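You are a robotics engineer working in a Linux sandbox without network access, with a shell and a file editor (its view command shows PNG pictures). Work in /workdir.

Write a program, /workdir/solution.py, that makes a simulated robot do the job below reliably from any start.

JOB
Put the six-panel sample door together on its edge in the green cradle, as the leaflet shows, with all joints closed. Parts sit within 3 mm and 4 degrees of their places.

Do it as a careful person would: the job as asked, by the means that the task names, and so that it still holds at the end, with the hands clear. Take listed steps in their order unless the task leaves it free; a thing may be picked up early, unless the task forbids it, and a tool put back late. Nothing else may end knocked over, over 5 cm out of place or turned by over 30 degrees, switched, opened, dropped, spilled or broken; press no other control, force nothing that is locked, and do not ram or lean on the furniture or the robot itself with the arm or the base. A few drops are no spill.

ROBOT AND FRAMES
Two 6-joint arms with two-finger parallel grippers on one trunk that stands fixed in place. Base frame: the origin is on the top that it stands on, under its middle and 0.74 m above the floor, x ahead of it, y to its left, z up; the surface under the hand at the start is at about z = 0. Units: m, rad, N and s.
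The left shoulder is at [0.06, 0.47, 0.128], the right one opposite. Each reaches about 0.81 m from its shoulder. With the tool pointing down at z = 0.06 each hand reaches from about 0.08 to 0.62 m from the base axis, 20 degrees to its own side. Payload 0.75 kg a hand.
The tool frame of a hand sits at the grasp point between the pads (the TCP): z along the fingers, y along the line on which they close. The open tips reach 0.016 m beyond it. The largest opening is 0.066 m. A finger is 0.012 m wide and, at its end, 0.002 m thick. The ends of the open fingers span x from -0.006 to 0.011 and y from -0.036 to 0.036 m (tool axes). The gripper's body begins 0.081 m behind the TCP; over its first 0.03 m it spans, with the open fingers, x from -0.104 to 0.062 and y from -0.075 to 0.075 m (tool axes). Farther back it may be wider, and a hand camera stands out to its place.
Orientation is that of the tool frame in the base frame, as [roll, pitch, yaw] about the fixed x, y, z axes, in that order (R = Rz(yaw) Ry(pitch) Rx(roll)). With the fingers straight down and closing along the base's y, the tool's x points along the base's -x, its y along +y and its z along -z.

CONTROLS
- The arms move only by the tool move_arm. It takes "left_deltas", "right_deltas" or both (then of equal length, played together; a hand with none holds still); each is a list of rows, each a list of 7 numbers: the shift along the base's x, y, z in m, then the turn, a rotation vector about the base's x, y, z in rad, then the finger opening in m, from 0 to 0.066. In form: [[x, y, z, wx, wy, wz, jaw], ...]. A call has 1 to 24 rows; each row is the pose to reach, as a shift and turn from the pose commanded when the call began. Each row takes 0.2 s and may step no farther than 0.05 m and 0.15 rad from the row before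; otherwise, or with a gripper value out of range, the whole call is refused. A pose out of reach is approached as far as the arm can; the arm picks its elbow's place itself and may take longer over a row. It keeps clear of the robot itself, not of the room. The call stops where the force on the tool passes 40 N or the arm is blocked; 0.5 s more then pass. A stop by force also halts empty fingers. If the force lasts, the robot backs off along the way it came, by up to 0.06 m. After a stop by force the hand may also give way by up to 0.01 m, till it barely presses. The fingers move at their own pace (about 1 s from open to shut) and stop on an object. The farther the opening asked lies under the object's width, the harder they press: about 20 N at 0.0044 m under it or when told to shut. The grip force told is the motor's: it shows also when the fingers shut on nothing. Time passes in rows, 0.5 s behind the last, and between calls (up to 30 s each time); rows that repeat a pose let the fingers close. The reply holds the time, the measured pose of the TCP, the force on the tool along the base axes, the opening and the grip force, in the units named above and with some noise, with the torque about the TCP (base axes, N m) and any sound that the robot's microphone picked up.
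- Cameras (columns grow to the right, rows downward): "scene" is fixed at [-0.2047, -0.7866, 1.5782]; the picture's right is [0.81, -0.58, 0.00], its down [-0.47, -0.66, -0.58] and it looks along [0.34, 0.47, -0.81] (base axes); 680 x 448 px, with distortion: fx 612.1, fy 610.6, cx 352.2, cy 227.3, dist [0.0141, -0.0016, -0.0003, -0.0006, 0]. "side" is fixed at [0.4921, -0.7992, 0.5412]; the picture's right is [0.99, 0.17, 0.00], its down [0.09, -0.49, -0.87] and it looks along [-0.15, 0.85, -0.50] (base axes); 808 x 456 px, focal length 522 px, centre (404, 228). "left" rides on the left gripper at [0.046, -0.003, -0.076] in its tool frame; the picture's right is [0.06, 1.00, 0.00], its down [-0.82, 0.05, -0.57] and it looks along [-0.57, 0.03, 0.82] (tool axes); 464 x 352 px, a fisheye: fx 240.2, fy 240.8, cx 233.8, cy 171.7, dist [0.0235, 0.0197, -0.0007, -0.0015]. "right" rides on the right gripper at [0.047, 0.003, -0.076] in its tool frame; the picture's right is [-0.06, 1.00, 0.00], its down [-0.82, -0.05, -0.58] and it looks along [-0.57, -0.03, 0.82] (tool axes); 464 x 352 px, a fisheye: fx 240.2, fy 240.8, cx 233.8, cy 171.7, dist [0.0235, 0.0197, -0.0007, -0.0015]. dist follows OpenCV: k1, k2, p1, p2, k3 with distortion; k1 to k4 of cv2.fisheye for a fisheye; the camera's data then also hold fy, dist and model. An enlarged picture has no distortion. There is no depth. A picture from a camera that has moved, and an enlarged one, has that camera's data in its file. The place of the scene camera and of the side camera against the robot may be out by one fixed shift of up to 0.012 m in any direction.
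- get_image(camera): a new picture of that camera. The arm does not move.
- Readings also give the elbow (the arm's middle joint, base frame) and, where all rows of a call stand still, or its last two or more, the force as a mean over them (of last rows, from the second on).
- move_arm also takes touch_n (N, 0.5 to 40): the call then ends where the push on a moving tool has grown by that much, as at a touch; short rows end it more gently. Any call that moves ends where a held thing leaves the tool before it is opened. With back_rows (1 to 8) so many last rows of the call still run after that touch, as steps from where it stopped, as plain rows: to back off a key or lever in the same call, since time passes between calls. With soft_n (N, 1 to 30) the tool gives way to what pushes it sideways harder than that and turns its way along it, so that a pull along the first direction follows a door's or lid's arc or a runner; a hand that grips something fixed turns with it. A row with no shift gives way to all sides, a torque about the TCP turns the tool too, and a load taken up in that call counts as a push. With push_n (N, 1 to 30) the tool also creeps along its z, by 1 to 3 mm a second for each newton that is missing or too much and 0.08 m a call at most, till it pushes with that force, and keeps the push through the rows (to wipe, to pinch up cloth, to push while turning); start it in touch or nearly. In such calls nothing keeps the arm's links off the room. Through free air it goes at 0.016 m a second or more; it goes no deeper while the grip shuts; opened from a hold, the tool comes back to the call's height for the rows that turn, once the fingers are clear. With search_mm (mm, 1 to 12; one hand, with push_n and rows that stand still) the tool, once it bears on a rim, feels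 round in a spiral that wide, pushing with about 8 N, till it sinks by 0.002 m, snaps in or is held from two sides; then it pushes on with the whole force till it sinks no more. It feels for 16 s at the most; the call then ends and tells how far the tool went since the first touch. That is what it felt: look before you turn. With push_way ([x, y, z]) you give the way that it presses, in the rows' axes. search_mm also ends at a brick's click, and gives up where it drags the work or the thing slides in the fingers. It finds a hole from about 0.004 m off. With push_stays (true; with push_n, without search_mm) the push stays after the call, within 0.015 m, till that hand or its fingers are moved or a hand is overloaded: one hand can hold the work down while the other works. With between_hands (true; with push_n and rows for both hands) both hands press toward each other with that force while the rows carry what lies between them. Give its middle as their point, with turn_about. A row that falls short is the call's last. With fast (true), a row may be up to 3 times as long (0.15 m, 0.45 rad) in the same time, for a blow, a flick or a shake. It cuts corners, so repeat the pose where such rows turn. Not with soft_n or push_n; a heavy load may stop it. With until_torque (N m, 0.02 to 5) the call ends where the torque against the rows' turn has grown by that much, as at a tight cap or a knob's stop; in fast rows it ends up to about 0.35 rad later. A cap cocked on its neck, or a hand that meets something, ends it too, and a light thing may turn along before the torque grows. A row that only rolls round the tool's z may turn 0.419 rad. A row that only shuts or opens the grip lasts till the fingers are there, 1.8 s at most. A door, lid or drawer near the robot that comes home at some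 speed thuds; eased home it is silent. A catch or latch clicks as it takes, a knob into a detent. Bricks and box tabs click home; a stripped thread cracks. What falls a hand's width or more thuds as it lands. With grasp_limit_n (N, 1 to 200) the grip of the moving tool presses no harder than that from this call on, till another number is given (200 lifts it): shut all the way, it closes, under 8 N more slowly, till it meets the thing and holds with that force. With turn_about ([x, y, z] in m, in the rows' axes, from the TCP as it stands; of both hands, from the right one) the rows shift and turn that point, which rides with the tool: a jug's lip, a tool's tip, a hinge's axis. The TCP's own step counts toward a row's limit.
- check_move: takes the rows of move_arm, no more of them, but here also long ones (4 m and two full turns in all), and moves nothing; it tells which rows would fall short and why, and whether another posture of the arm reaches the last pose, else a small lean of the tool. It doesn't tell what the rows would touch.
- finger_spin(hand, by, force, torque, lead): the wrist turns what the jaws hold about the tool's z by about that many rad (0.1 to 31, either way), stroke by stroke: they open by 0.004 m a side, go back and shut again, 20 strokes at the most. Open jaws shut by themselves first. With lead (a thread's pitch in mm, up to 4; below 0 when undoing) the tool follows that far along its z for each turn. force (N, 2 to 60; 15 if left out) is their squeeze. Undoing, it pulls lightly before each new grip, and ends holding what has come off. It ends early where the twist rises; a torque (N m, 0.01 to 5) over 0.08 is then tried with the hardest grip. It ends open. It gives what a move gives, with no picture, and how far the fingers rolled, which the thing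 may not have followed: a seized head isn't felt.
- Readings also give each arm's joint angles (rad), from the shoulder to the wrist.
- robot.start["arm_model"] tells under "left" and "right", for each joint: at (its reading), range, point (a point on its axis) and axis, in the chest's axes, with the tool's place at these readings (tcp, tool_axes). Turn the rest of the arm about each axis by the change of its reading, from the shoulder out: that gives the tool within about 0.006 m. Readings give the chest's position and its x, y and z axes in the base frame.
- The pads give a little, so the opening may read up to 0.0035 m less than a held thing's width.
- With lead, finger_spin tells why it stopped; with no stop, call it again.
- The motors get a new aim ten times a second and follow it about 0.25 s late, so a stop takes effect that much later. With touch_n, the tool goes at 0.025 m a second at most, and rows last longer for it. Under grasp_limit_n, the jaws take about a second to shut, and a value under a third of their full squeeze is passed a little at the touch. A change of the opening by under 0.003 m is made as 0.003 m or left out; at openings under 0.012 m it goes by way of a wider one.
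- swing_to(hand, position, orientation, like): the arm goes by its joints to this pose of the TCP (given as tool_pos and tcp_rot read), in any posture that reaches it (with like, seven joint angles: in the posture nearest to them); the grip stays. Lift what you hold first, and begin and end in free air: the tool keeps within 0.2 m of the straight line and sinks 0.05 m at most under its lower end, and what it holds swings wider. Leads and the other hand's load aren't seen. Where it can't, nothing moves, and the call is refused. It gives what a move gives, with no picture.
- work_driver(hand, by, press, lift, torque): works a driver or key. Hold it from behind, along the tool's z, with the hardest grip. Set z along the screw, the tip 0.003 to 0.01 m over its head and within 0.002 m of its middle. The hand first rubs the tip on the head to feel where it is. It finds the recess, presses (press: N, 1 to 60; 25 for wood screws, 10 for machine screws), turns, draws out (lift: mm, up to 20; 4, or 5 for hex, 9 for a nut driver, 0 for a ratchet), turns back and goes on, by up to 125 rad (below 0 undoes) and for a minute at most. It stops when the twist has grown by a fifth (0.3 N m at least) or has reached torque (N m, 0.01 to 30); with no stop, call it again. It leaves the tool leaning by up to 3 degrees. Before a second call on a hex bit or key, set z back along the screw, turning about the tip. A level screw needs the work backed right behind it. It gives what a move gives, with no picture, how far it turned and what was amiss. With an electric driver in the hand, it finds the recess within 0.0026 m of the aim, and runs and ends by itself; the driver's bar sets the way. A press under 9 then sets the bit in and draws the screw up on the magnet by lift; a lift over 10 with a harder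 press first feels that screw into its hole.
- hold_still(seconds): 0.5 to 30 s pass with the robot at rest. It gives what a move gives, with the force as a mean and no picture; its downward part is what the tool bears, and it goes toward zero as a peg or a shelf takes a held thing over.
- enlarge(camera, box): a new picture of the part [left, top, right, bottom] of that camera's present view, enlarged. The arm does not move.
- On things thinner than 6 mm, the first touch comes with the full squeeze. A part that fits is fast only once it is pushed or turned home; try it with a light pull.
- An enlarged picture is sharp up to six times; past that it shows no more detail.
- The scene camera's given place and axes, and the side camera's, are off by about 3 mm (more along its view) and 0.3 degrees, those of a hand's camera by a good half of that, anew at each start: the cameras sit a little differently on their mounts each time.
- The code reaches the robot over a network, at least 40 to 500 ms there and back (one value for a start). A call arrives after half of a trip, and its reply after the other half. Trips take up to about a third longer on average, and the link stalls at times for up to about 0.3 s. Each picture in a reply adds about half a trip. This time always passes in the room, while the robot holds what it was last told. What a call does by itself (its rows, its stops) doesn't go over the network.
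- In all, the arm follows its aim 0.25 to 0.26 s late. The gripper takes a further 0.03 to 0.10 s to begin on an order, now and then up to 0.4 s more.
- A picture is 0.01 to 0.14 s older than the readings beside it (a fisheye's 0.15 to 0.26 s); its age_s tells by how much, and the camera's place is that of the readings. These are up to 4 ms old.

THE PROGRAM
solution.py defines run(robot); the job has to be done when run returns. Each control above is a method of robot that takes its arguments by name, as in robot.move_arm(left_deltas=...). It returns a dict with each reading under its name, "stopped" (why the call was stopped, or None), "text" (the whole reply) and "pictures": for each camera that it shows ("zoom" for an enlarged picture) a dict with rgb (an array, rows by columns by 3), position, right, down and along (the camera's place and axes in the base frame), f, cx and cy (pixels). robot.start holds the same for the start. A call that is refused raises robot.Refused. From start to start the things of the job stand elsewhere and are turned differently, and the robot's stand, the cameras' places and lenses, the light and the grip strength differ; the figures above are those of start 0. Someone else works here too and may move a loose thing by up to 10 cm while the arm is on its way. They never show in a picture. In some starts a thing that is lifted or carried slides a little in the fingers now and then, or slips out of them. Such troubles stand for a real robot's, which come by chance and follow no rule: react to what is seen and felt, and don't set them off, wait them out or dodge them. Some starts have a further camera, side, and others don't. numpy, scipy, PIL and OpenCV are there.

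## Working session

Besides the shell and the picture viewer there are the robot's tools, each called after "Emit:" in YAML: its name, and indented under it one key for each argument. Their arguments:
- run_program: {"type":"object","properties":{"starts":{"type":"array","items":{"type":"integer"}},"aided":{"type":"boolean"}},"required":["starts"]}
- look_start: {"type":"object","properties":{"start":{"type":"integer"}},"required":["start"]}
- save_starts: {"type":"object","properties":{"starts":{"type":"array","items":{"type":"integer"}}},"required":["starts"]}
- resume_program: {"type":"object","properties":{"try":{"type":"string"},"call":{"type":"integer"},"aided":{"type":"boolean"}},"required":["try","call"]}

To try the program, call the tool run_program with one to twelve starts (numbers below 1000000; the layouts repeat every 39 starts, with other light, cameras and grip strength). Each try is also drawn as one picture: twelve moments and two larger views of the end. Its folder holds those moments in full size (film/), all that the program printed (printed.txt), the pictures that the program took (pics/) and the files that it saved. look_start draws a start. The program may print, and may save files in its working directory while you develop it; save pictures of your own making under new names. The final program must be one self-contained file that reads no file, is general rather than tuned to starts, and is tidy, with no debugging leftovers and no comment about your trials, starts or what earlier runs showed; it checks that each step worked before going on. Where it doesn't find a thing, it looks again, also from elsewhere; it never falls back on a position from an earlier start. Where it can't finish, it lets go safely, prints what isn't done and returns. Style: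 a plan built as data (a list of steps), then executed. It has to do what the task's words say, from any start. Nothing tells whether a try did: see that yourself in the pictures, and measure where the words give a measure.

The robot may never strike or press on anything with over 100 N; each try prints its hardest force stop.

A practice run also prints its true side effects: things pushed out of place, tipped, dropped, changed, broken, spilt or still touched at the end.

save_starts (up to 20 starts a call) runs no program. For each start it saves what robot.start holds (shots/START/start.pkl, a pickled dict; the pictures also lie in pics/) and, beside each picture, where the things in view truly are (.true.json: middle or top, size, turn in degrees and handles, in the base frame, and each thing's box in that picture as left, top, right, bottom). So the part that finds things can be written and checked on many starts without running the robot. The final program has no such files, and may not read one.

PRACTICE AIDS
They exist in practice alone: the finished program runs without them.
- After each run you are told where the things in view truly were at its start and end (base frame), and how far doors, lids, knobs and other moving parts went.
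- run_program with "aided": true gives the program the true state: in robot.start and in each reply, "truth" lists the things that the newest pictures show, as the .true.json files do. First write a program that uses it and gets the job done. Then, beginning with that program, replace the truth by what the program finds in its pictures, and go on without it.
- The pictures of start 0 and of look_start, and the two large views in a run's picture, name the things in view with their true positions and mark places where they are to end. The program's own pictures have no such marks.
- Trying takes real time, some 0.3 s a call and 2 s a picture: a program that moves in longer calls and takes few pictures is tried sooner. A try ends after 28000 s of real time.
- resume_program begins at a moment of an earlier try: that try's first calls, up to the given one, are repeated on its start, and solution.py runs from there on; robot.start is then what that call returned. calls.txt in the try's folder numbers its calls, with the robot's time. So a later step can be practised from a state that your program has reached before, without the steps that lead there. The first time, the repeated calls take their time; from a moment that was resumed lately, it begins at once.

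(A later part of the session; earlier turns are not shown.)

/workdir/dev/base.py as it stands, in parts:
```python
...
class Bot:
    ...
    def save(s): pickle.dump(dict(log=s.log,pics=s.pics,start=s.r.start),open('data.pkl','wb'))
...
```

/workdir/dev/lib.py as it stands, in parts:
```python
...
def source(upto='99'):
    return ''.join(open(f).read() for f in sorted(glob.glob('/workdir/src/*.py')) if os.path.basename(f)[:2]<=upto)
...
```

```bash
cd /workdir && python dev/top.py '034*' && grep -h '!!' runs/034*/log.txt | sed -E 's/^ *[0-9]+ +[0-9.]+ +//' | cut -c1-110 | sed -E 's/F \[.*//' | sort | uniq -c
```

```text
034_start46  |0@0 SPlH. |1@106 Pl. |2@150 Pl<DROP@164><lost e middle rail@164>RPl.. |3@221 Pl. |4@254 PlH.. |5@319 PrH..<left None ['heard: thud'] F [-0.3 1.3 -0.5]@371> |6@374 Pr..<right None ['heard: thud'] F [0.6 0.9 -0.2]@414> |7@417 Pr.. |8@455 Pl.. |9@499 Pl.. |10@541 Pl<DROP@553><lost e long muntin@553>RPlH.. |11@632 Pr... |12@682 Pr.. |13@724 Pr.. |14@766 PlH.... end@860
034_start53  |0@0 SPlH. |1@115 Pl. |2@158 Pl. |3@193 Pl. |4@227 PlH. |5@277 PrH.. |6@335 Pr.. |7@376 Pr.. |8@415 Pl.. |9@457 Pl.. |10@499 PlH.. |11@560 PrH.. |12@618 Pr.. |13@658 Pr<lost e large panel@683>R.. |14@714 PlH. end@780
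034_start57  |0@0 SPlH. |1@117 PlDPl. |2@181 Pl. |3@216 Pl. |4@250 PlH. |5@303 PrH.. |6@360 Pr<DROP@373><lost e small panel@373>RSPrH.. |7@484 Pr.. |8@523 Pl.. |9@567 Pl.. |10@609 Pl... |11@660 PrH.. |12@718 VRVRPrwH.. |13@824 Pr.. |14@862 PlH.. end@933
034_start58  |0@0 SPlH. |1@120 Pl. |2@163 Pl. |3@196 Pl. |4@233 PlH. |5@288 PrH.. |6@348 Pr.. |7@388 Pr.. |8@430 Pl... |9@479 Pl.. |10@525 PlH.. |11@590 Pr.. |12@631 Pr.. |13@672 Pr.. |14@714 PlH.. end@786
034_start59  |0@0 SPlH. |1@108 Pl. |2@151 Pl. |3@184 Pl. |4@216 PlH. |5@269 PrH<DROP@285><lost e large panel@285>RPrH.. |6@356 Pr.<nogo@385>H.. |7@438 Pr<DROP@451><lost e large panel@451>RPr.. |8@501 Pl.. |9@545 Pl.. |10@588 PlH.. |11@650 Pr.. |12@690 Pr.. |13@727 VRPrwH.. |14@810 PlH. end@883
034_start60  |0@0 SPl<DROP@68><lost e stile@68>RPlH. |1@140 Pl. |2@185 Pl. |3@219 Pl. |4@253 PlH. |5@304 PrH.. |6@360 Pr.. |7@400 Pr.. |8@442 Pl.. |9@481 Pl.. |10@525 PlH.. |11@586 PrH<DROP@600><lost e large panel@600>RPr.. |12@656 Pr.. |13@695 PrwH.. |14@760 PlH.. end@834
034_start61  |0@0 SPlH. |1@117 Pl. |2@160 Pl<DROP@174><lost e middle rail@174>RPl. |3@221 Pl. |4@256 PlH.. |5@315 PrH.. |6@373 Pr..<right None ['heard: thud'] F [1.7 2.7 1.0]@408> |7@413 Pr.. |8@453 Pl.. |9@495 Pl.. |10@535 PlH.. |11@597 Pr.. |12@635 PrD<nohold@654>Pr.. |13@691 Pr.. |14@730 PlH.. end@797
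034_start62  |0@0 SPlH. |1@113 PlDPl. |2@177 Pl. |3@210 Pl. |4@246 PlH.. |5@307 PrH.. |6@369 Pr.. |7@409 Pr.. |8@447 Pl.. |9@492 Pl.. |10@538 PlH.. |11@600 Pr.. |12@641 Pr.. |13@682 Pr.. |14@721 PlH.. end@795
034_start74  |0@0 SPlH. |1@110 PlDPl. |2@173 Pl<lost e end rail@182>RPl. |3@227 Pl. |4@262 PlH. |5@318 PrH.. |6@377 Pr.. |7@415 Pr.. |8@454 Pl.. |9@497 Pl.. |10@541 VRPlH.. |11@623 Pr.. |12@663 Pr.. |13@704 Pr.. |14@743 PlH. end@808
034_start91  |0@0 SPlH. |1@107 Pl.. |2@162 Pl. |3@195 Pl. |4@230 PlH. |5@284 PrH.. |6@343 Pr.. |7@385 Pr.. |8@421 Pl... |9@469 Pl.. |10@516 PlH.. |11@583 PrH.. |12@644 VRVRVRVRVR<nopick@761>PrwH.. |13@824 Pr.. |14@864 PlH. end@927
      1 !! left None ['heard: thud'] 
      1 !! left stopped in row 24 (left hand): the held thing left the tool; the commanded pose is now the measured on
      1 !! left stopped in row 7 (left hand): the held thing left the tool; the commanded pose is now the measured one
      2 !! left stopped in row 8 (left hand): the held thing left the tool; the commanded pose is now the measured one
      2 !! right None ['heard: thud'] 
      1 !! right stopped in row 5 (right hand): the held thing left the tool; the commanded pose is now the measured o
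      2 !! right stopped in row 7 (right hand): the held thing left the tool; the commanded pose is now the measured o
      1 !! right stopped in row 9 (right hand): the held thing left the tool; the commanded pose is now the measured o
```

View /workdir/runs/034_start57/film.png

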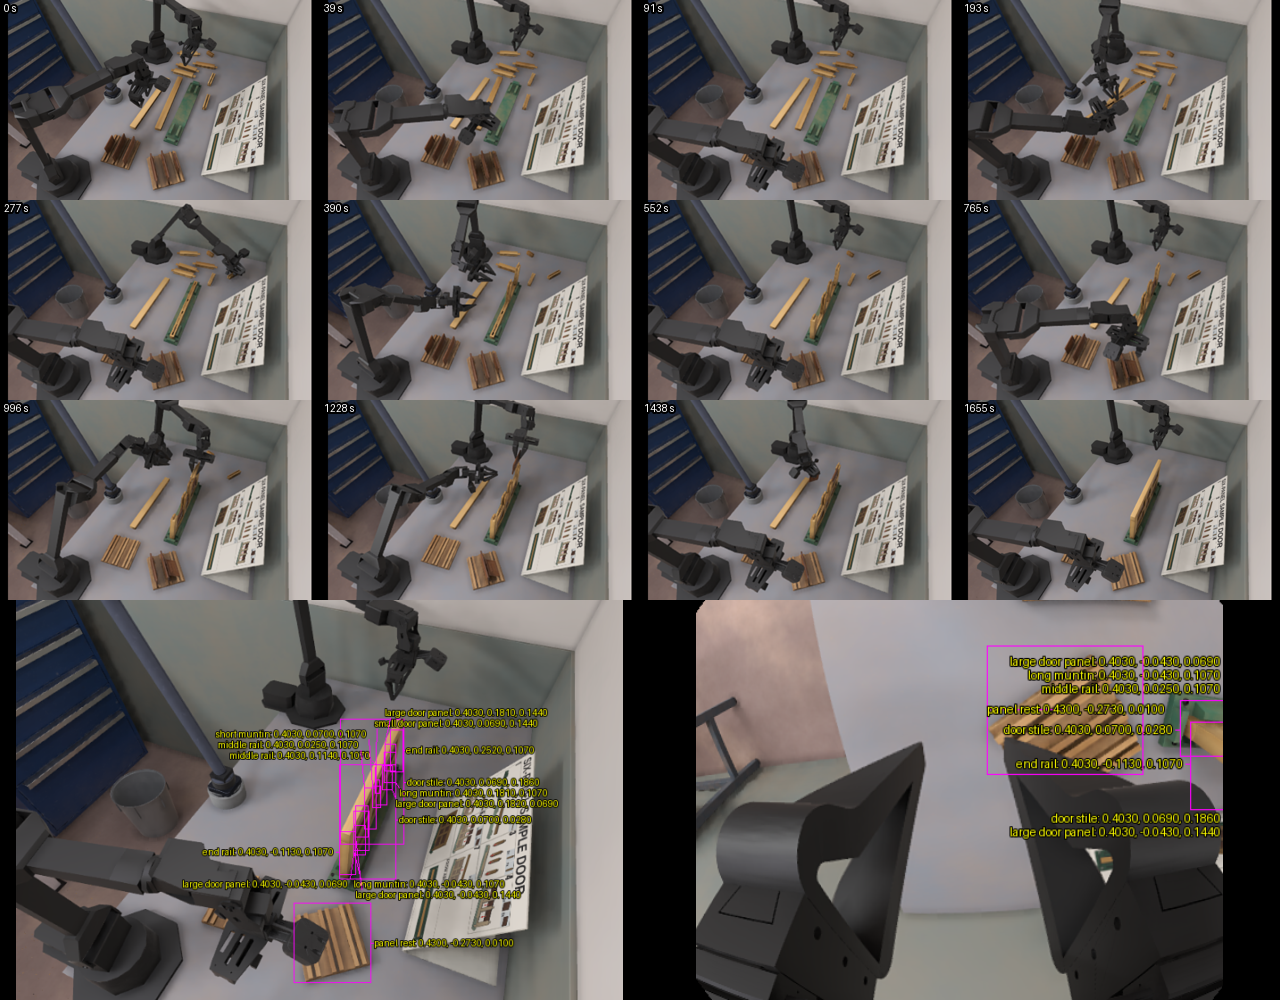

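```bash
cd /workdir && python -c "import sys; sys.path.insert(0,'dev'); import lib; open('solution.py','w').write(lib.source())" && cp solution.py dev/single_035.py && python -m py_compile solution.py && wc solution.py && grep -n -i -E 'open\(|pickle|truth|start [0-9]|trial[s ]|debug|TODO|/workdir|import ' solution.py | head -30; python -m pyflakes solution.py 2>&1 | head
```

```text
  2761  16018 137471 solution.py
8:import copy
9:import functools
10:import itertools
11:from dataclasses import dataclass, replace
13:import cv2
14:import numpy as np
15:from scipy.sparse.csgraph import dijkstra
16:from scipy.spatial import ConvexHull
17:from scipy.spatial.transform import Rotation
18:from scipy.special import ndtr
885:            trial = self.copy()
918:        trial = self.copy()
1503:        trial = self.belief.copy()
python3.13: No module named pyflakes
```

Emit:
run_program:
  starts: [1000,1001,1002,1003,1004,1005,1006,1007,1008,1009,1010,1011]

```text
start 1000: the program ran to its end; ended at 1490 s after 816 calls; force stops 0; side effects: none; picture: runs/035_start1000/film.png
truly, at the start (base frame, m): door stile middle [0.204, -0.051, 0.01], turned -94.0 degrees; door stile middle [0.289, -0.044, 0.01], turned -95.0 degrees; end rail middle [0.255, 0.228, 0.01], turned -85.0 degrees; middle rail middle [0.33, 0.356, 0.01], turned -93.0 degrees; middle rail middle [0.337, 0.297, 0.01], turned -86.0 degrees; end rail middle [0.259, 0.468, 0.01], turned -128.0 degrees; long muntin middle [0.566, 0.462, 0.012], turned -7.0 degrees; short muntin middle [0.456, 0.449, 0.012], turned 123.0 degrees; long muntin middle [0.524, -0.017, 0.012], turned -103.0 degrees; large door panel middle [0.314, -0.349, 0.042], turned -73.0 degrees; small door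 panel middle [0.222, -0.378, 0.042], turned -73.0 degrees; large door panel middle [0.268, -0.364, 0.042], turned -73.0 degrees; large door panel middle [0.498, -0.344, 0.042], turned -73.0 degrees; small door panel middle [0.543, -0.329, 0.042], turned -73.0 degrees; large door panel middle [0.452, -0.358, 0.042], turned -73.0 degrees; panel rest middle [0.268, -0.364, 0.01], turned -73.0 degrees
truly, at the end (base frame, m): door stile middle [0.403, -0.03, 0.186], turned -90.0 degrees; door stile middle [0.403, -0.031, 0.028], turned -90.0 degrees; end rail middle [0.403, 0.152, 0.107], turned -90.0 degrees; middle rail middle [0.403, -0.075, 0.107], turned -90.0 degrees; middle rail middle [0.403, 0.013, 0.107], turned 90.0 degrees; end rail middle [0.403, -0.213, 0.107], turned 90.0 degrees; long muntin middle [0.403, 0.082, 0.107], turned -90.0 degrees; short muntin middle [0.403, -0.03, 0.107], turned -90.0 degrees; long muntin middle [0.403, -0.143, 0.107], turned -90.0 degrees; large door panel middle [0.403, 0.081, 0.069], turned -90.0 degrees; small door panel middle [0.403, -0.031, 0.069], turned 90.0 degrees; large door panel middle [0.403, 0.082, 0.144], turned -90.0 degrees; large door panel middle [0.403, -0.142, 0.144], turned -90.0 degrees; small door panel middle [0.403, -0.03, 0.144], turned 90.0 degrees; large door panel middle [0.403, -0.143, 0.069], turned -90.0 degrees; panel rest middle [0.268, -0.364, 0.01], turned -72.0 degrees
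left end rail: the end rail is not where it was
The door is together.

start 1001: the program ran to its end; ended at 1375 s after 775 calls; force stops 0; side effects: none; picture: runs/035_start1001/film.png
truly, at the start (base frame, m): door stile middle [0.222, 0.022, 0.01], turned -98.0 degrees; door stile middle [0.319, 0.033, 0.01], turned -91.0 degrees; end rail middle [0.3, 0.276, 0.01], turned -88.0 degrees; middle rail middle [0.313, 0.438, 0.01], turned -87.0 degrees; middle rail middle [0.348, 0.354, 0.01], turned -87.0 degrees; end rail middle [0.289, 0.517, 0.01], turned -83.0 degrees; long muntin middle [0.519, 0.362, 0.012], turned -109.0 degrees; short muntin middle [0.616, 0.386, 0.012], turned -2.0 degrees; long muntin middle [0.473, 0.541, 0.012], turned -69.0 degrees; large door panel middle [0.322, -0.29, 0.042], turned -95.0 degrees; small door panel middle [0.227, -0.282, 0.042], turned -95.0 degrees; large door panel middle [0.274, -0.286, 0.042], turned -95.0 degrees; large door panel middle [0.498, -0.343, 0.042], turned -93.0 degrees; small door panel middle [0.546, -0.345, 0.042], turned -93.0 degrees; large door panel middle [0.45, -0.341, 0.042], turned -93.0 degrees; panel rest middle [0.274, -0.286, 0.01], turned -95.0 degrees
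truly, at the end (base frame, m): door stile middle [0.403, 0.021, 0.186], turned -90.0 degrees; door stile middle [0.403, 0.021, 0.028], turned -90.0 degrees; end rail middle [0.403, 0.203, 0.107], turned -90.0 degrees; middle rail middle [0.403, -0.023, 0.107], turned -90.0 degrees; middle rail middle [0.403, 0.065, 0.107], turned -90.0 degrees; end rail middle [0.403, -0.161, 0.107], turned 90.0 degrees; long muntin middle [0.403, -0.09, 0.107], turned -90.0 degrees; short muntin middle [0.403, 0.021, 0.107], turned -90.0 degrees; long muntin middle [0.403, 0.133, 0.107], turned 90.0 degrees; large door panel middle [0.403, 0.133, 0.069], turned 90.0 degrees; small door panel middle [0.403, 0.021, 0.069], turned 90.0 degrees; large door panel middle [0.403, -0.091, 0.069], turned 90.0 degrees; large door panel middle [0.403, 0.134, 0.144], turned -90.0 degrees; small door panel middle [0.403, 0.022, 0.144], turned -90.0 degrees; large door panel middle [0.404, -0.09, 0.144], turned -90.0 degrees; panel rest middle [0.272, -0.286, 0.01], turned -96.0 degrees
upper right panel: the large panel is not where it was
The door is together.

start 1002: the program ran to its end; ended at 1482 s after 826 calls; force stops 0; side effects: none; picture: runs/035_start1002/film.png
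truly, at the start (base frame, m): door stile middle [0.199, -0.028, 0.01], turned -107.0 degrees; door stile middle [0.336, -0.081, 0.01], turned -90.0 degrees; end rail middle [0.313, 0.224, 0.01], turned -88.0 degrees; middle rail middle [0.303, 0.369, 0.01], turned -84.0 degrees; middle rail middle [0.346, 0.283, 0.01], turned -89.0 degrees; end rail middle [0.383, 0.436, 0.01], turned -89.0 degrees; long muntin middle [0.396, 0.521, 0.012], turned -28.0 degrees; short muntin middle [0.478, 0.174, 0.012], turned -41.0 degrees; long muntin middle [0.55, 0.491, 0.012], turned -171.0 degrees; large door panel middle [0.339, -0.388, 0.042], turned -84.0 degrees; small door panel middle [0.243, -0.398, 0.042], turned -84.0 degrees; large door panel middle [0.291, -0.393, 0.042], turned -84.0 degrees; large door panel middle [0.48, -0.392, 0.042], turned -86.0 degrees; small door panel middle [0.528, -0.389, 0.042], turned -86.0 degrees; large door panel middle [0.432, -0.395, 0.042], turned -86.0 degrees; panel rest middle [0.291, -0.393, 0.01], turned -84.0 degrees
truly, at the end (base frame, m): door stile middle [0.403, -0.03, 0.186], turned -90.0 degrees; door stile middle [0.403, -0.03, 0.028], turned -90.0 degrees; end rail middle [0.404, -0.212, 0.107], turned 90.0 degrees; middle rail middle [0.403, 0.014, 0.107], turned -90.0 degrees; middle rail middle [0.403, -0.074, 0.107], turned 90.0 degrees; end rail middle [0.403, 0.152, 0.107], turned -90.0 degrees; long muntin middle [0.403, -0.142, 0.107], turned -90.0 degrees; short muntin middle [0.403, -0.03, 0.107], turned -90.0 degrees; long muntin middle [0.403, 0.082, 0.107], turned 90.0 degrees; large door panel middle [0.403, 0.082, 0.069], turned 90.0 degrees; small door panel middle [0.403, -0.03, 0.069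], turned 90.0 degrees; large door panel middle [0.403, -0.141, 0.144], turned 90.0 degrees; large door panel middle [0.403, 0.082, 0.144], turned -90.0 degrees; small door panel middle [0.403, -0.03, 0.144], turned -90.0 degrees; large door panel middle [0.403, -0.142, 0.069], turned -90.0 degrees; panel rest middle [0.29, -0.393, 0.01], turned -84.0 degrees
The door is together.

start 1003: the program ran to its end; ended at 1388 s after 772 calls; force stops 0; side effects: none; picture: runs/035_start1003/film.png
truly, at the start (base frame, m): door stile middle [0.205, -0.011, 0.01], turned -77.0 degrees; door stile middle [0.301, 0.021, 0.01], turned -90.0 degrees; end rail middle [0.358, 0.282, 0.01], turned -81.0 degrees; middle rail middle [0.262, 0.414, 0.01], turned -86.0 degrees; middle rail middle [0.313, 0.351, 0.01], turned -90.0 degrees; end rail middle [0.348, 0.527, 0.01], turned -118.0 degrees; long muntin middle [0.469, 0.393, 0.012], turned -85.0 degrees; short muntin middle [0.48, 0.54, 0.012], turned 107.0 degrees; long muntin middle [0.516, 0.252, 0.012], turned -94.0 degrees; large door panel middle [0.292, -0.339, 0.042], turned -117.0 degrees; small door panel middle [0.206, -0.296, 0.042], turned -117.0 degrees; large door panel middle [0.249, -0.317, 0.042], turned -117.0 degrees; large door panel middle [0.445, -0.282, 0.042], turned -76.0 degrees; small door panel middle [0.492, -0.271, 0.042], turned -76.0 degrees; large door panel middle [0.399, -0.294, 0.042], turned -76.0 degrees; panel rest middle [0.445, -0.282, 0.01], turned -76.0 degrees
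truly, at the end (base frame, m): door stile middle [0.403, 0.02, 0.186], turned -90.0 degrees; door stile middle [0.403, 0.02, 0.028], turned -90.0 degrees; end rail middle [0.403, -0.162, 0.107], turned 90.0 degrees; middle rail middle [0.403, -0.024, 0.107], turned -90.0 degrees; middle rail middle [0.403, 0.064, 0.107], turned -90.0 degrees; end rail middle [0.403, 0.202, 0.107], turned -90.0 degrees; long muntin middle [0.403, 0.132, 0.107], turned -90.0 degrees; short muntin middle [0.403, 0.02, 0.107], turned -90.0 degrees; long muntin middle [0.403, -0.092, 0.107], turned 90.0 degrees; large door panel middle [0.403, 0.132, 0.144], turned -90.0 degrees; small door panel middle [0.403, 0.02, 0.069], turned 90.0 degrees; large door panel middle [0.403, -0.092, 0.144], turned 90.0 degrees; large door panel middle [0.403, -0.092, 0.069], turned -90.0 degrees; small door panel middle [0.403, 0.02, 0.144], turned -90.0 degrees; large door panel middle [0.403, 0.133, 0.069], turned -90.0 degrees; panel rest middle [0.248, -0.317, 0.01], turned -117.0 degrees
The door is together.

start 1004: the program ran to its end; ended at 1797 s after 894 calls; force stops 0; side effects: none; picture: runs/035_start1004/film.png
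truly, at the start (base frame, m): door stile middle [0.248, -0.022, 0.01], turned -91.0 degrees; door stile middle [0.31, -0.058, 0.01], turned -87.0 degrees; end rail middle [0.332, 0.229, 0.01], turned -86.0 degrees; middle rail middle [0.246, 0.353, 0.01], turned -87.0 degrees; middle rail middle [0.338, 0.297, 0.01], turned -91.0 degrees; end rail middle [0.297, 0.451, 0.01], turned -82.0 degrees; long muntin middle [0.613, 0.407, 0.012], turned 29.0 degrees; short muntin middle [0.493, 0.137, 0.012], turned 92.0 degrees; long muntin middle [0.473, 0.297, 0.012], turned -108.0 degrees; large door panel middle [0.322, -0.361, 0.042], turned -86.0 degrees; small door panel middle [0.226, -0.367, 0.042], turned -86.0 degrees; large door panel middle [0.274, -0.364, 0.042], turned -86.0 degrees; large door panel middle [0.541, -0.359, 0.042], turned -95.0 degrees; small door panel middle [0.589, -0.363, 0.042], turned -95.0 degrees; large door panel middle [0.493, -0.355, 0.042], turned -95.0 degrees; panel rest middle [0.274, -0.364, 0.01], turned -86.0 degrees
truly, at the end (base frame, m): door stile middle [0.403, -0.031, 0.186], turned -90.0 degrees; door stile middle [0.403, -0.03, 0.028], turned -90.0 degrees; end rail middle [0.403, 0.152, 0.107], turned -90.0 degrees; middle rail middle [0.403, -0.074, 0.107], turned -90.0 degrees; middle rail middle [0.403, 0.014, 0.107], turned -90.0 degrees; end rail middle [0.403, -0.212, 0.107], turned 89.0 degrees; long muntin middle [0.403, -0.143, 0.107], turned 90.0 degrees; short muntin middle [0.403, -0.031, 0.107], turned 90.0 degrees; long muntin middle [0.403, 0.082, 0.107], turned -90.0 degrees; large door panel middle [0.403, 0.082, 0.069], turned 90.0 degrees; small door panel middle [0.403, -0.03, 0.144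], turned 90.0 degrees; large door panel middle [0.403, -0.142, 0.144], turned 90.0 degrees; large door panel middle [0.403, 0.082, 0.144], turned -90.0 degrees; small door panel middle [0.403, -0.03, 0.069], turned -90.0 degrees; large door panel middle [0.403, -0.143, 0.069], turned 90.0 degrees; panel rest middle [0.274, -0.364, 0.01], turned -86.0 degrees
right end rail: the end rail is not where it was
right end rail: the end rail is not where it was
right muntin: the long muntin is not where it was
top stile: the stile is not where it was
The door is together.

start 1005: the program ran to its end; ended at 1805 s after 821 calls; force stops 0; side effects: none; picture: runs/035_start1005/film.png
truly, at the start (base frame, m): door stile middle [0.211, -0.006, 0.01], turned -84.0 degrees; door stile middle [0.312, -0.001, 0.01], turned -88.0 degrees; end rail middle [0.227, 0.273, 0.01], turned -107.0 degrees; middle rail middle [0.257, 0.406, 0.01], turned -90.0 degrees; middle rail middle [0.313, 0.351, 0.01], turned -90.0 degrees; end rail middle [0.267, 0.496, 0.01], turned -106.0 degrees; long muntin middle [0.509, 0.533, 0.012], turned 41.0 degrees; short muntin middle [0.412, 0.277, 0.012], turned -27.0 degrees; long muntin middle [0.498, 0.182, 0.012], turned -173.0 degrees; large door panel middle [0.294, -0.337, 0.042], turned -99.0 degrees; small door panel middle [0.199, -0.321, 0.042], turned -99.0 degrees; large door panel middle [0.247, -0.329, 0.042], turned -99.0 degrees; large door panel middle [0.441, -0.349, 0.042], turned -74.0 degrees; small door panel middle [0.487, -0.336, 0.042], turned -74.0 degrees; large door panel middle [0.394, -0.361, 0.042], turned -74.0 degrees; panel rest middle [0.247, -0.329, 0.01], turned -99.0 degrees
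truly, at the end (base frame, m): door stile middle [0.403, 0.021, 0.186], turned -90.0 degrees; door stile middle [0.403, 0.021, 0.028], turned -90.0 degrees; end rail middle [0.403, 0.203, 0.107], turned -90.0 degrees; middle rail middle [0.403, -0.023, 0.107], turned -90.0 degrees; middle rail middle [0.403, 0.065, 0.107], turned -90.0 degrees; end rail middle [0.403, -0.162, 0.107], turned 90.0 degrees; long muntin middle [0.403, 0.133, 0.107], turned -90.0 degrees; short muntin middle [0.403, 0.021, 0.107], turned 90.0 degrees; long muntin middle [0.403, -0.092, 0.107], turned 90.0 degrees; large door panel middle [0.403, -0.092, 0.069], turned -90.0 degrees; small door panel middle [0.403, 0.021, 0.144], turned 90.0 degrees; large door panel middle [0.403, -0.091, 0.144], turned 90.0 degrees; large door panel middle [0.403, 0.133, 0.144], turned -90.0 degrees; small door panel middle [0.403, 0.021, 0.069], turned -90.0 degrees; large door panel middle [0.403, 0.133, 0.069], turned -90.0 degrees; panel rest middle [0.443, -0.348, 0.01], turned -74.0 degrees
right middle rail: the middle rail is not where it was
The door is together.

start 1006: the program ran to its end; ended at 1428 s after 815 calls; force stops 0; side effects: none; picture: runs/035_start1006/film.png
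truly, at the start (base frame, m): door stile middle [0.202, 0.01, 0.01], turned -89.0 degrees; door stile middle [0.289, 0.026, 0.01], turned -85.0 degrees; end rail middle [0.247, 0.27, 0.01], turned -90.0 degrees; middle rail middle [0.424, 0.416, 0.01], turned -91.0 degrees; middle rail middle [0.353, 0.341, 0.01], turned -85.0 degrees; end rail middle [0.322, 0.482, 0.01], turned -92.0 degrees; long muntin middle [0.509, 0.287, 0.012], turned 102.0 degrees; short muntin middle [0.419, 0.562, 0.012], turned -46.0 degrees; long muntin middle [0.578, 0.465, 0.012], turned -48.0 degrees; large door panel middle [0.277, -0.287, 0.042], turned -74.0 degrees; small door panel middle [0.185, -0.315, 0.042], turned -74.0 degrees; large door panel middle [0.231, -0.301, 0.042], turned -74.0 degrees; large door panel middle [0.456, -0.304, 0.042], turned -111.0 degrees; small door panel middle [0.501, -0.321, 0.042], turned -111.0 degrees; large door panel middle [0.411, -0.287, 0.042], turned -111.0 degrees; panel rest middle [0.231, -0.301, 0.01], turned -74.0 degrees
truly, at the end (base frame, m): door stile middle [0.403, 0.02, 0.186], turned -90.0 degrees; door stile middle [0.403, 0.02, 0.028], turned -90.0 degrees; end rail middle [0.403, 0.202, 0.107], turned -90.0 degrees; middle rail middle [0.403, -0.024, 0.107], turned -90.0 degrees; middle rail middle [0.403, 0.064, 0.107], turned -90.0 degrees; end rail middle [0.403, -0.162, 0.107], turned 90.0 degrees; long muntin middle [0.403, 0.132, 0.107], turned 90.0 degrees; short muntin middle [0.403, 0.02, 0.107], turned 90.0 degrees; long muntin middle [0.403, -0.092, 0.107], turned 90.0 degrees; large door panel middle [0.403, 0.132, 0.069], turned -90.0 degrees; small door panel middle [0.403, 0.02, 0.069], turned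 90.0 degrees; large door panel middle [0.403, -0.093, 0.144], turned 90.0 degrees; large door panel middle [0.403, -0.093, 0.069], turned -90.0 degrees; small door panel middle [0.403, 0.019, 0.144], turned -90.0 degrees; large door panel middle [0.403, 0.131, 0.144], turned -90.0 degrees; panel rest middle [0.454, -0.303, 0.01], turned -111.0 degrees
right muntin: the long muntin is not where it was
upper left panel: the large panel is not where it was
top stile: the stile is not where it was
The door is together.

start 1007: the program ran to its end; ended at 1471 s after 864 calls; force stops 0; side effects: none; picture: runs/035_start1007/film.png
truly, at the start (base frame, m): door stile middle [0.223, -0.001, 0.01], turned -86.0 degrees; door stile middle [0.307, 0.033, 0.01], turned -94.0 degrees; end rail middle [0.338, 0.294, 0.01], turned -95.0 degrees; middle rail middle [0.383, 0.413, 0.01], turned -88.0 degrees; middle rail middle [0.304, 0.355, 0.01], turned -87.0 degrees; end rail middle [0.296, 0.498, 0.01], turned -100.0 degrees; long muntin middle [0.493, 0.272, 0.012], turned -75.0 degrees; short muntin middle [0.473, 0.542, 0.012], turned -40.0 degrees; long muntin middle [0.614, 0.458, 0.012], turned -147.0 degrees; large door panel middle [0.31, -0.311, 0.042], turned -98.0 degrees; small door panel middle [0.215, -0.297, 0.042], turned -98.0 degrees; large door panel middle [0.263, -0.304, 0.042], turned -98.0 degrees; large door panel middle [0.46, -0.353, 0.042], turned -89.0 degrees; small door panel middle [0.508, -0.352, 0.042], turned -89.0 degrees; large door panel middle [0.412, -0.354, 0.042], turned -89.0 degrees; panel rest middle [0.263, -0.304, 0.01], turned -98.0 degrees
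truly, at the end (base frame, m): door stile middle [0.403, 0.02, 0.186], turned -90.0 degrees; door stile middle [0.403, 0.02, 0.028], turned -90.0 degrees; end rail middle [0.403, 0.202, 0.107], turned -90.0 degrees; middle rail middle [0.403, 0.064, 0.107], turned -90.0 degrees; middle rail middle [0.403, -0.024, 0.107], turned -90.0 degrees; end rail middle [0.403, -0.162, 0.107], turned 90.0 degrees; long muntin middle [0.403, 0.133, 0.107], turned -90.0 degrees; short muntin middle [0.403, 0.021, 0.107], turned 90.0 degrees; long muntin middle [0.403, -0.092, 0.107], turned -90.0 degrees; large door panel middle [0.403, 0.132, 0.144], turned -90.0 degrees; small door panel middle [0.403, 0.021, 0.144], turned 90.0 degrees; large door panel middle [0.403, -0.091, 0.144], turned 90.0 degrees; large door panel middle [0.403, 0.133, 0.069], turned -90.0 degrees; small door panel middle [0.403, 0.021, 0.069], turned -90.0 degrees; large door panel middle [0.403, -0.092, 0.069], turned -90.0 degrees; panel rest middle [0.461, -0.353, 0.01], turned -89.0 degrees
right muntin: the long muntin is not where it was
top stile: the stile is not where it was
The door is together.

start 1008: the program ran to its end; ended at 1696 s after 924 calls; force stops 0; side effects: none; picture: runs/035_start1008/film.png
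truly, at the start (base frame, m): door stile middle [0.195, 0.039, 0.01], turned -106.0 degrees; door stile middle [0.324, 0.011, 0.01], turned -92.0 degrees; end rail middle [0.31, 0.27, 0.01], turned -91.0 degrees; middle rail middle [0.265, 0.419, 0.01], turned -91.0 degrees; middle rail middle [0.399, 0.36, 0.01], turned -83.0 degrees; end rail middle [0.379, 0.492, 0.01], turned -77.0 degrees; long muntin middle [0.514, 0.139, 0.012], turned -122.0 degrees; short muntin middle [0.558, 0.334, 0.012], turned 125.0 degrees; long muntin middle [0.075, 0.244, 0.012], turned 71.0 degrees; large door panel middle [0.287, -0.34, 0.042], turned -113.0 degrees; small door panel middle [0.198, -0.302, 0.042], turned -113.0 degrees; large door panel middle [0.243, -0.321, 0.042], turned -113.0 degrees; large door panel middle [0.494, -0.326, 0.042], turned -105.0 degrees; small door panel middle [0.541, -0.338, 0.042], turned -105.0 degrees; large door panel middle [0.448, -0.313, 0.042], turned -105.0 degrees; panel rest middle [0.243, -0.321, 0.01], turned -113.0 degrees
truly, at the end (base frame, m): door stile middle [0.403, 0.021, 0.186], turned -90.0 degrees; door stile middle [0.403, 0.021, 0.028], turned -90.0 degrees; end rail middle [0.403, -0.161, 0.107], turned 90.0 degrees; middle rail middle [0.403, -0.023, 0.107], turned -90.0 degrees; middle rail middle [0.404, 0.065, 0.107], turned -90.0 degrees; end rail middle [0.403, 0.203, 0.107], turned -90.0 degrees; long muntin middle [0.403, -0.091, 0.107], turned 90.0 degrees; short muntin middle [0.404, 0.021, 0.107], turned 90.0 degrees; long muntin middle [0.404, 0.133, 0.107], turned -90.0 degrees; large door panel middle [0.403, -0.091, 0.069], turned -90.0 degrees; small door panel middle [0.404, 0.021, 0.144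], turned 90.0 degrees; large door panel middle [0.403, -0.091, 0.144], turned 90.0 degrees; large door panel middle [0.404, 0.133, 0.144], turned -90.0 degrees; small door panel middle [0.403, 0.021, 0.069], turned -90.0 degrees; large door panel middle [0.403, 0.133, 0.069], turned 90.0 degrees; panel rest middle [0.242, -0.321, 0.01], turned -113.0 degrees
right end rail: the end rail is not where it was
top stile: the top stile does not go in
The door is together.

start 1009: the program ran to its end; ended at 1667 s after 812 calls; force stops 0; side effects: none; picture: runs/035_start1009/film.png
truly, at the start (base frame, m): door stile middle [0.195, -0.002, 0.01], turned -94.0 degrees; door stile middle [0.267, -0.047, 0.01], turned -89.0 degrees; end rail middle [0.267, 0.241, 0.01], turned -92.0 degrees; middle rail middle [0.24, 0.372, 0.01], turned -91.0 degrees; middle rail middle [0.297, 0.299, 0.01], turned -91.0 degrees; end rail middle [0.269, 0.475, 0.01], turned -69.0 degrees; long muntin middle [0.436, 0.307, 0.012], turned 97.0 degrees; short muntin middle [0.425, 0.424, 0.012], turned 157.0 degrees; long muntin middle [0.562, 0.294, 0.012], turned 123.0 degrees; large door panel middle [0.288, -0.364, 0.042], turned -103.0 degrees; small door panel middle [0.195, -0.342, 0.042], turned -103.0 degrees; large door panel middle [0.242, -0.353, 0.042], turned -103.0 degrees; large door panel middle [0.497, -0.34, 0.042], turned -77.0 degrees; small door panel middle [0.543, -0.329, 0.042], turned -77.0 degrees; large door panel middle [0.45, -0.351, 0.042], turned -77.0 degrees; door leaflet middle [0.559, -0.018, 0.133], turned -91.0 degrees
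truly, at the end (base frame, m): door stile middle [0.353, -0.031, 0.186], turned -90.0 degrees; door stile middle [0.353, -0.031, 0.028], turned -90.0 degrees; end rail middle [0.353, -0.213, 0.107], turned 90.0 degrees; middle rail middle [0.353, -0.075, 0.107], turned -90.0 degrees; middle rail middle [0.353, 0.014, 0.107], turned -90.0 degrees; end rail middle [0.353, 0.152, 0.107], turned -90.0 degrees; long muntin middle [0.353, 0.082, 0.107], turned -90.0 degrees; short muntin middle [0.353, -0.031, 0.107], turned -90.0 degrees; long muntin middle [0.353, -0.143, 0.107], turned -90.0 degrees; large door panel middle [0.353, 0.082, 0.144], turned -90.0 degrees; small door panel middle [0.353, -0.031, 0.069], turned 90.0 degrees; large door panel middle [0.353, -0.143, 0.144], turned 90.0 degrees; large door panel middle [0.353, -0.143, 0.069], turned 90.0 degrees; small door panel middle [0.353, -0.03, 0.144], turned -90.0 degrees; large door panel middle [0.353, 0.082, 0.069], turned -90.0 degrees; panel rest middle [0.243, -0.354, 0.01], turned -103.0 degrees
left end rail: the end rail is not where it was
The door is together.

start 1010: the program ran to its end; ended at 1431 s after 795 calls; force stops 0; side effects: none; picture: runs/035_start1010/film.png
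truly, at the start (base frame, m): door stile middle [0.259, 0.032, 0.01], turned -89.0 degrees; door stile middle [0.318, 0.007, 0.01], turned -89.0 degrees; end rail middle [0.336, 0.28, 0.01], turned -82.0 degrees; middle rail middle [0.293, 0.405, 0.01], turned -86.0 degrees; middle rail middle [0.274, 0.346, 0.01], turned -88.0 degrees; end rail middle [0.325, 0.479, 0.01], turned -97.0 degrees; long muntin middle [0.336, 0.553, 0.012], turned 7.0 degrees; short muntin middle [0.533, 0.466, 0.012], turned -112.0 degrees; long muntin middle [0.492, 0.05, 0.012], turned -91.0 degrees; large door panel middle [0.32, -0.341, 0.042], turned -104.0 degrees; small door panel middle [0.226, -0.318, 0.042], turned -104.0 degrees; large door panel middle [0.273, -0.329, 0.042], turned -104.0 degrees; large door panel middle [0.505, -0.32, 0.042], turned -69.0 degrees; small door panel middle [0.55, -0.303, 0.042], turned -69.0 degrees; large door panel middle [0.46, -0.337, 0.042], turned -69.0 degrees; door leaflet middle [0.642, 0.061, 0.133], turned -97.0 degrees
truly, at the end (base frame, m): door stile middle [0.403, 0.02, 0.186], turned 90.0 degrees; door stile middle [0.403, 0.019, 0.028], turned -90.0 degrees; end rail middle [0.403, 0.202, 0.107], turned -90.0 degrees; middle rail middle [0.403, 0.064, 0.107], turned -90.0 degrees; middle rail middle [0.403, -0.024, 0.107], turned -90.0 degrees; end rail middle [0.403, -0.163, 0.107], turned 90.0 degrees; long muntin middle [0.403, -0.093, 0.107], turned -90.0 degrees; short muntin middle [0.403, 0.02, 0.107], turned 90.0 degrees; long muntin middle [0.403, 0.132, 0.107], turned -90.0 degrees; large door panel middle [0.403, 0.132, 0.144], turned -90.0 degrees; small door panel middle [0.403, 0.02, 0.069], turned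 90.0 degrees; large door panel middle [0.403, -0.092, 0.144], turned 90.0 degrees; large door panel middle [0.403, -0.093, 0.069], turned 90.0 degrees; small door panel middle [0.403, 0.02, 0.144], turned 90.0 degrees; large door panel middle [0.403, 0.131, 0.069], turned 90.0 degrees; panel rest middle [0.272, -0.329, 0.01], turned -104.0 degrees
The door is together.

start 1011: the program ran to its end; ended at 1434 s after 781 calls; force stops 0; side effects: none; picture: runs/035_start1011/film.png
truly, at the start (base frame, m): door stile middle [0.163, -0.036, 0.01], turned -101.0 degrees; door stile middle [0.27, 0.001, 0.01], turned -92.0 degrees; end rail middle [0.293, 0.243, 0.01], turned -95.0 degrees; middle rail middle [0.231, 0.366, 0.01], turned -88.0 degrees; middle rail middle [0.246, 0.306, 0.01], turned -92.0 degrees; end rail middle [0.334, 0.441, 0.01], turned -79.0 degrees; long muntin middle [0.57, 0.457, 0.012], turned 43.0 degrees; short muntin middle [0.511, 0.289, 0.012], turned -30.0 degrees; long muntin middle [0.468, 0.034, 0.012], turned 101.0 degrees; large door panel middle [0.291, -0.328, 0.042], turned -90.0 degrees; small door panel middle [0.195, -0.328, 0.042], turned -90.0 degrees; large door panel middle [0.243, -0.328, 0.042], turned -90.0 degrees; large door panel middle [0.409, -0.361, 0.042], turned -102.0 degrees; small door panel middle [0.456, -0.371, 0.042], turned -102.0 degrees; large door panel middle [0.362, -0.35, 0.042], turned -102.0 degrees; panel rest middle [0.243, -0.328, 0.01], turned -90.0 degrees
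truly, at the end (base frame, m): door stile middle [0.353, -0.03, 0.186], turned -90.0 degrees; door stile middle [0.353, -0.03, 0.028], turned -90.0 degrees; end rail middle [0.353, 0.152, 0.107], turned -90.0 degrees; middle rail middle [0.353, -0.074, 0.107], turned -90.0 degrees; middle rail middle [0.353, 0.014, 0.107], turned -90.0 degrees; end rail middle [0.353, -0.212, 0.107], turned 90.0 degrees; long muntin middle [0.353, -0.142, 0.107], turned 90.0 degrees; short muntin middle [0.353, -0.029, 0.107], turned -90.0 degrees; long muntin middle [0.353, 0.083, 0.107], turned 90.0 degrees; large door panel middle [0.353, 0.083, 0.144], turned -90.0 degrees; small door panel middle [0.353, -0.029, 0.144], turned 90.0 degrees; large door panel middle [0.353, -0.141, 0.144], turned 90.0 degrees; large door panel middle [0.353, -0.142, 0.069], turned 90.0 degrees; small door panel middle [0.353, -0.029, 0.069], turned 90.0 degrees; large door panel middle [0.353, 0.082, 0.069], turned 90.0 degrees; panel rest middle [0.408, -0.361, 0.01], turned -102.0 degrees
The door is together.
```

```bash
cd /workdir && ls runs/035_start1004 runs/035_start1004/film && head -c 900 runs/035_start1004/calls.txt && for d in runs/035*; do echo $d $(grep -c -i 'left the tool' $d/calls.txt) $(grep -c -i thud $d/calls.txt) $(grep -c -i 'stopped' $d/calls.txt) $(ls $d/pics | grep -c png); done; ls pics | head -30
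```

```text
runs/035_start1004:
calls.txt
film
film.png
pics
printed.txt
solution.py

runs/035_start1004/film:
00_0s.png
01_39s.png
02_109s.png
03_189s.png
04_296s.png
05_408s.png
06_634s.png
07_873s.png
08_1084s.png
09_1269s.png
10_1563s.png
11_1797s.png
1 3.1 s move_arm
2 5.7 s move_arm
3 6.0 s enlarge
4 11.0 s move_arm
5 11.3 s enlarge
6 14.1 s move_arm
7 14.4 s enlarge
8 17.4 s move_arm
9 17.7 s enlarge
10 20.3 s move_arm
11 20.6 s enlarge
12 24.0 s move_arm
13 24.3 s enlarge
14 27.7 s move_arm
15 28.0 s enlarge
16 31.8 s move_arm
17 32.1 s enlarge
18 35.3 s move_arm
19 38.7 s move_arm
20 39.0 s enlarge
21 44.6 s move_arm
22 44.9 s enlarge
23 47.9 s move_arm
24 48.2 s enlarge
25 51.6 s move_arm
26 51.9 s enlarge
27 54.6 s move_arm
28 55.0 s enlarge
29 59.4 s move_arm
30 59.6 s enlarge
31 83.0 s move_arm
32 85.5 s move_arm
33 85.8 s enlarge
34 88.8 s move_arm
35 89.2 s enlarge
36 94.3 s move_arm
37 94.7 s enlarge
38 97.5 s move_arm
39 97.8 s enlarge
40 102.9 s move_arm
41 103.2 s enlarge
42 108.3 s move_arm
43 108.6 s enlarge
44 111.6 s move_arm
45 111.9 s enlarge
46 137.9 s move_arm
47 139.9 s move_arm
48 143.2 s move_arm
49 143.5 s eruns/035_start1000 0 0 0 321
runs/035_start1001 0 0 0 309
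runs/035_start1002 0 0 0 323
runs/035_start1003 0 0 0 307
runs/035_start1004 0 0 0 354
runs/035_start1005 0 0 0 317
runs/035_start1006 0 0 0 327
runs/035_start1007 0 0 0 340
runs/035_start1008 0 0 0 381
runs/035_start1009 0 0 0 324
runs/035_start1010 0 0 0 313
runs/035_start1011 0 0 0 304
```

```bash
cd /workdir && ls runs/035_start1004/pics | tail -8 && python - <<'EOF'
from PIL import Image, ImageDraw
import glob
W,H=400,312
M=Image.new('RGB',(W*4,H*3))
for i,d in enumerate(sorted(glob.glob('/workdir/runs/035*'))):
    f=sorted(glob.glob(d+'/pics/*.png'),key=lambda p:int(p.split('/')[-1].split('_')[0]))[-1]
    im=Image.open(f).convert('RGB').resize((W,H)); ImageDraw.Draw(im).text((4,4),d[-4:]+' '+f.split('/')[-1],fill=(255,255,0)); M.paste(im,(i%4*W,i//4*H))
M.save('/tmp/last.png')
EOF
```

```text
945_zoom.json
945_zoom.png
947_zoom.json
947_zoom.png
951_zoom.json
951_zoom.png
953_zoom.json
953_zoom.png
```

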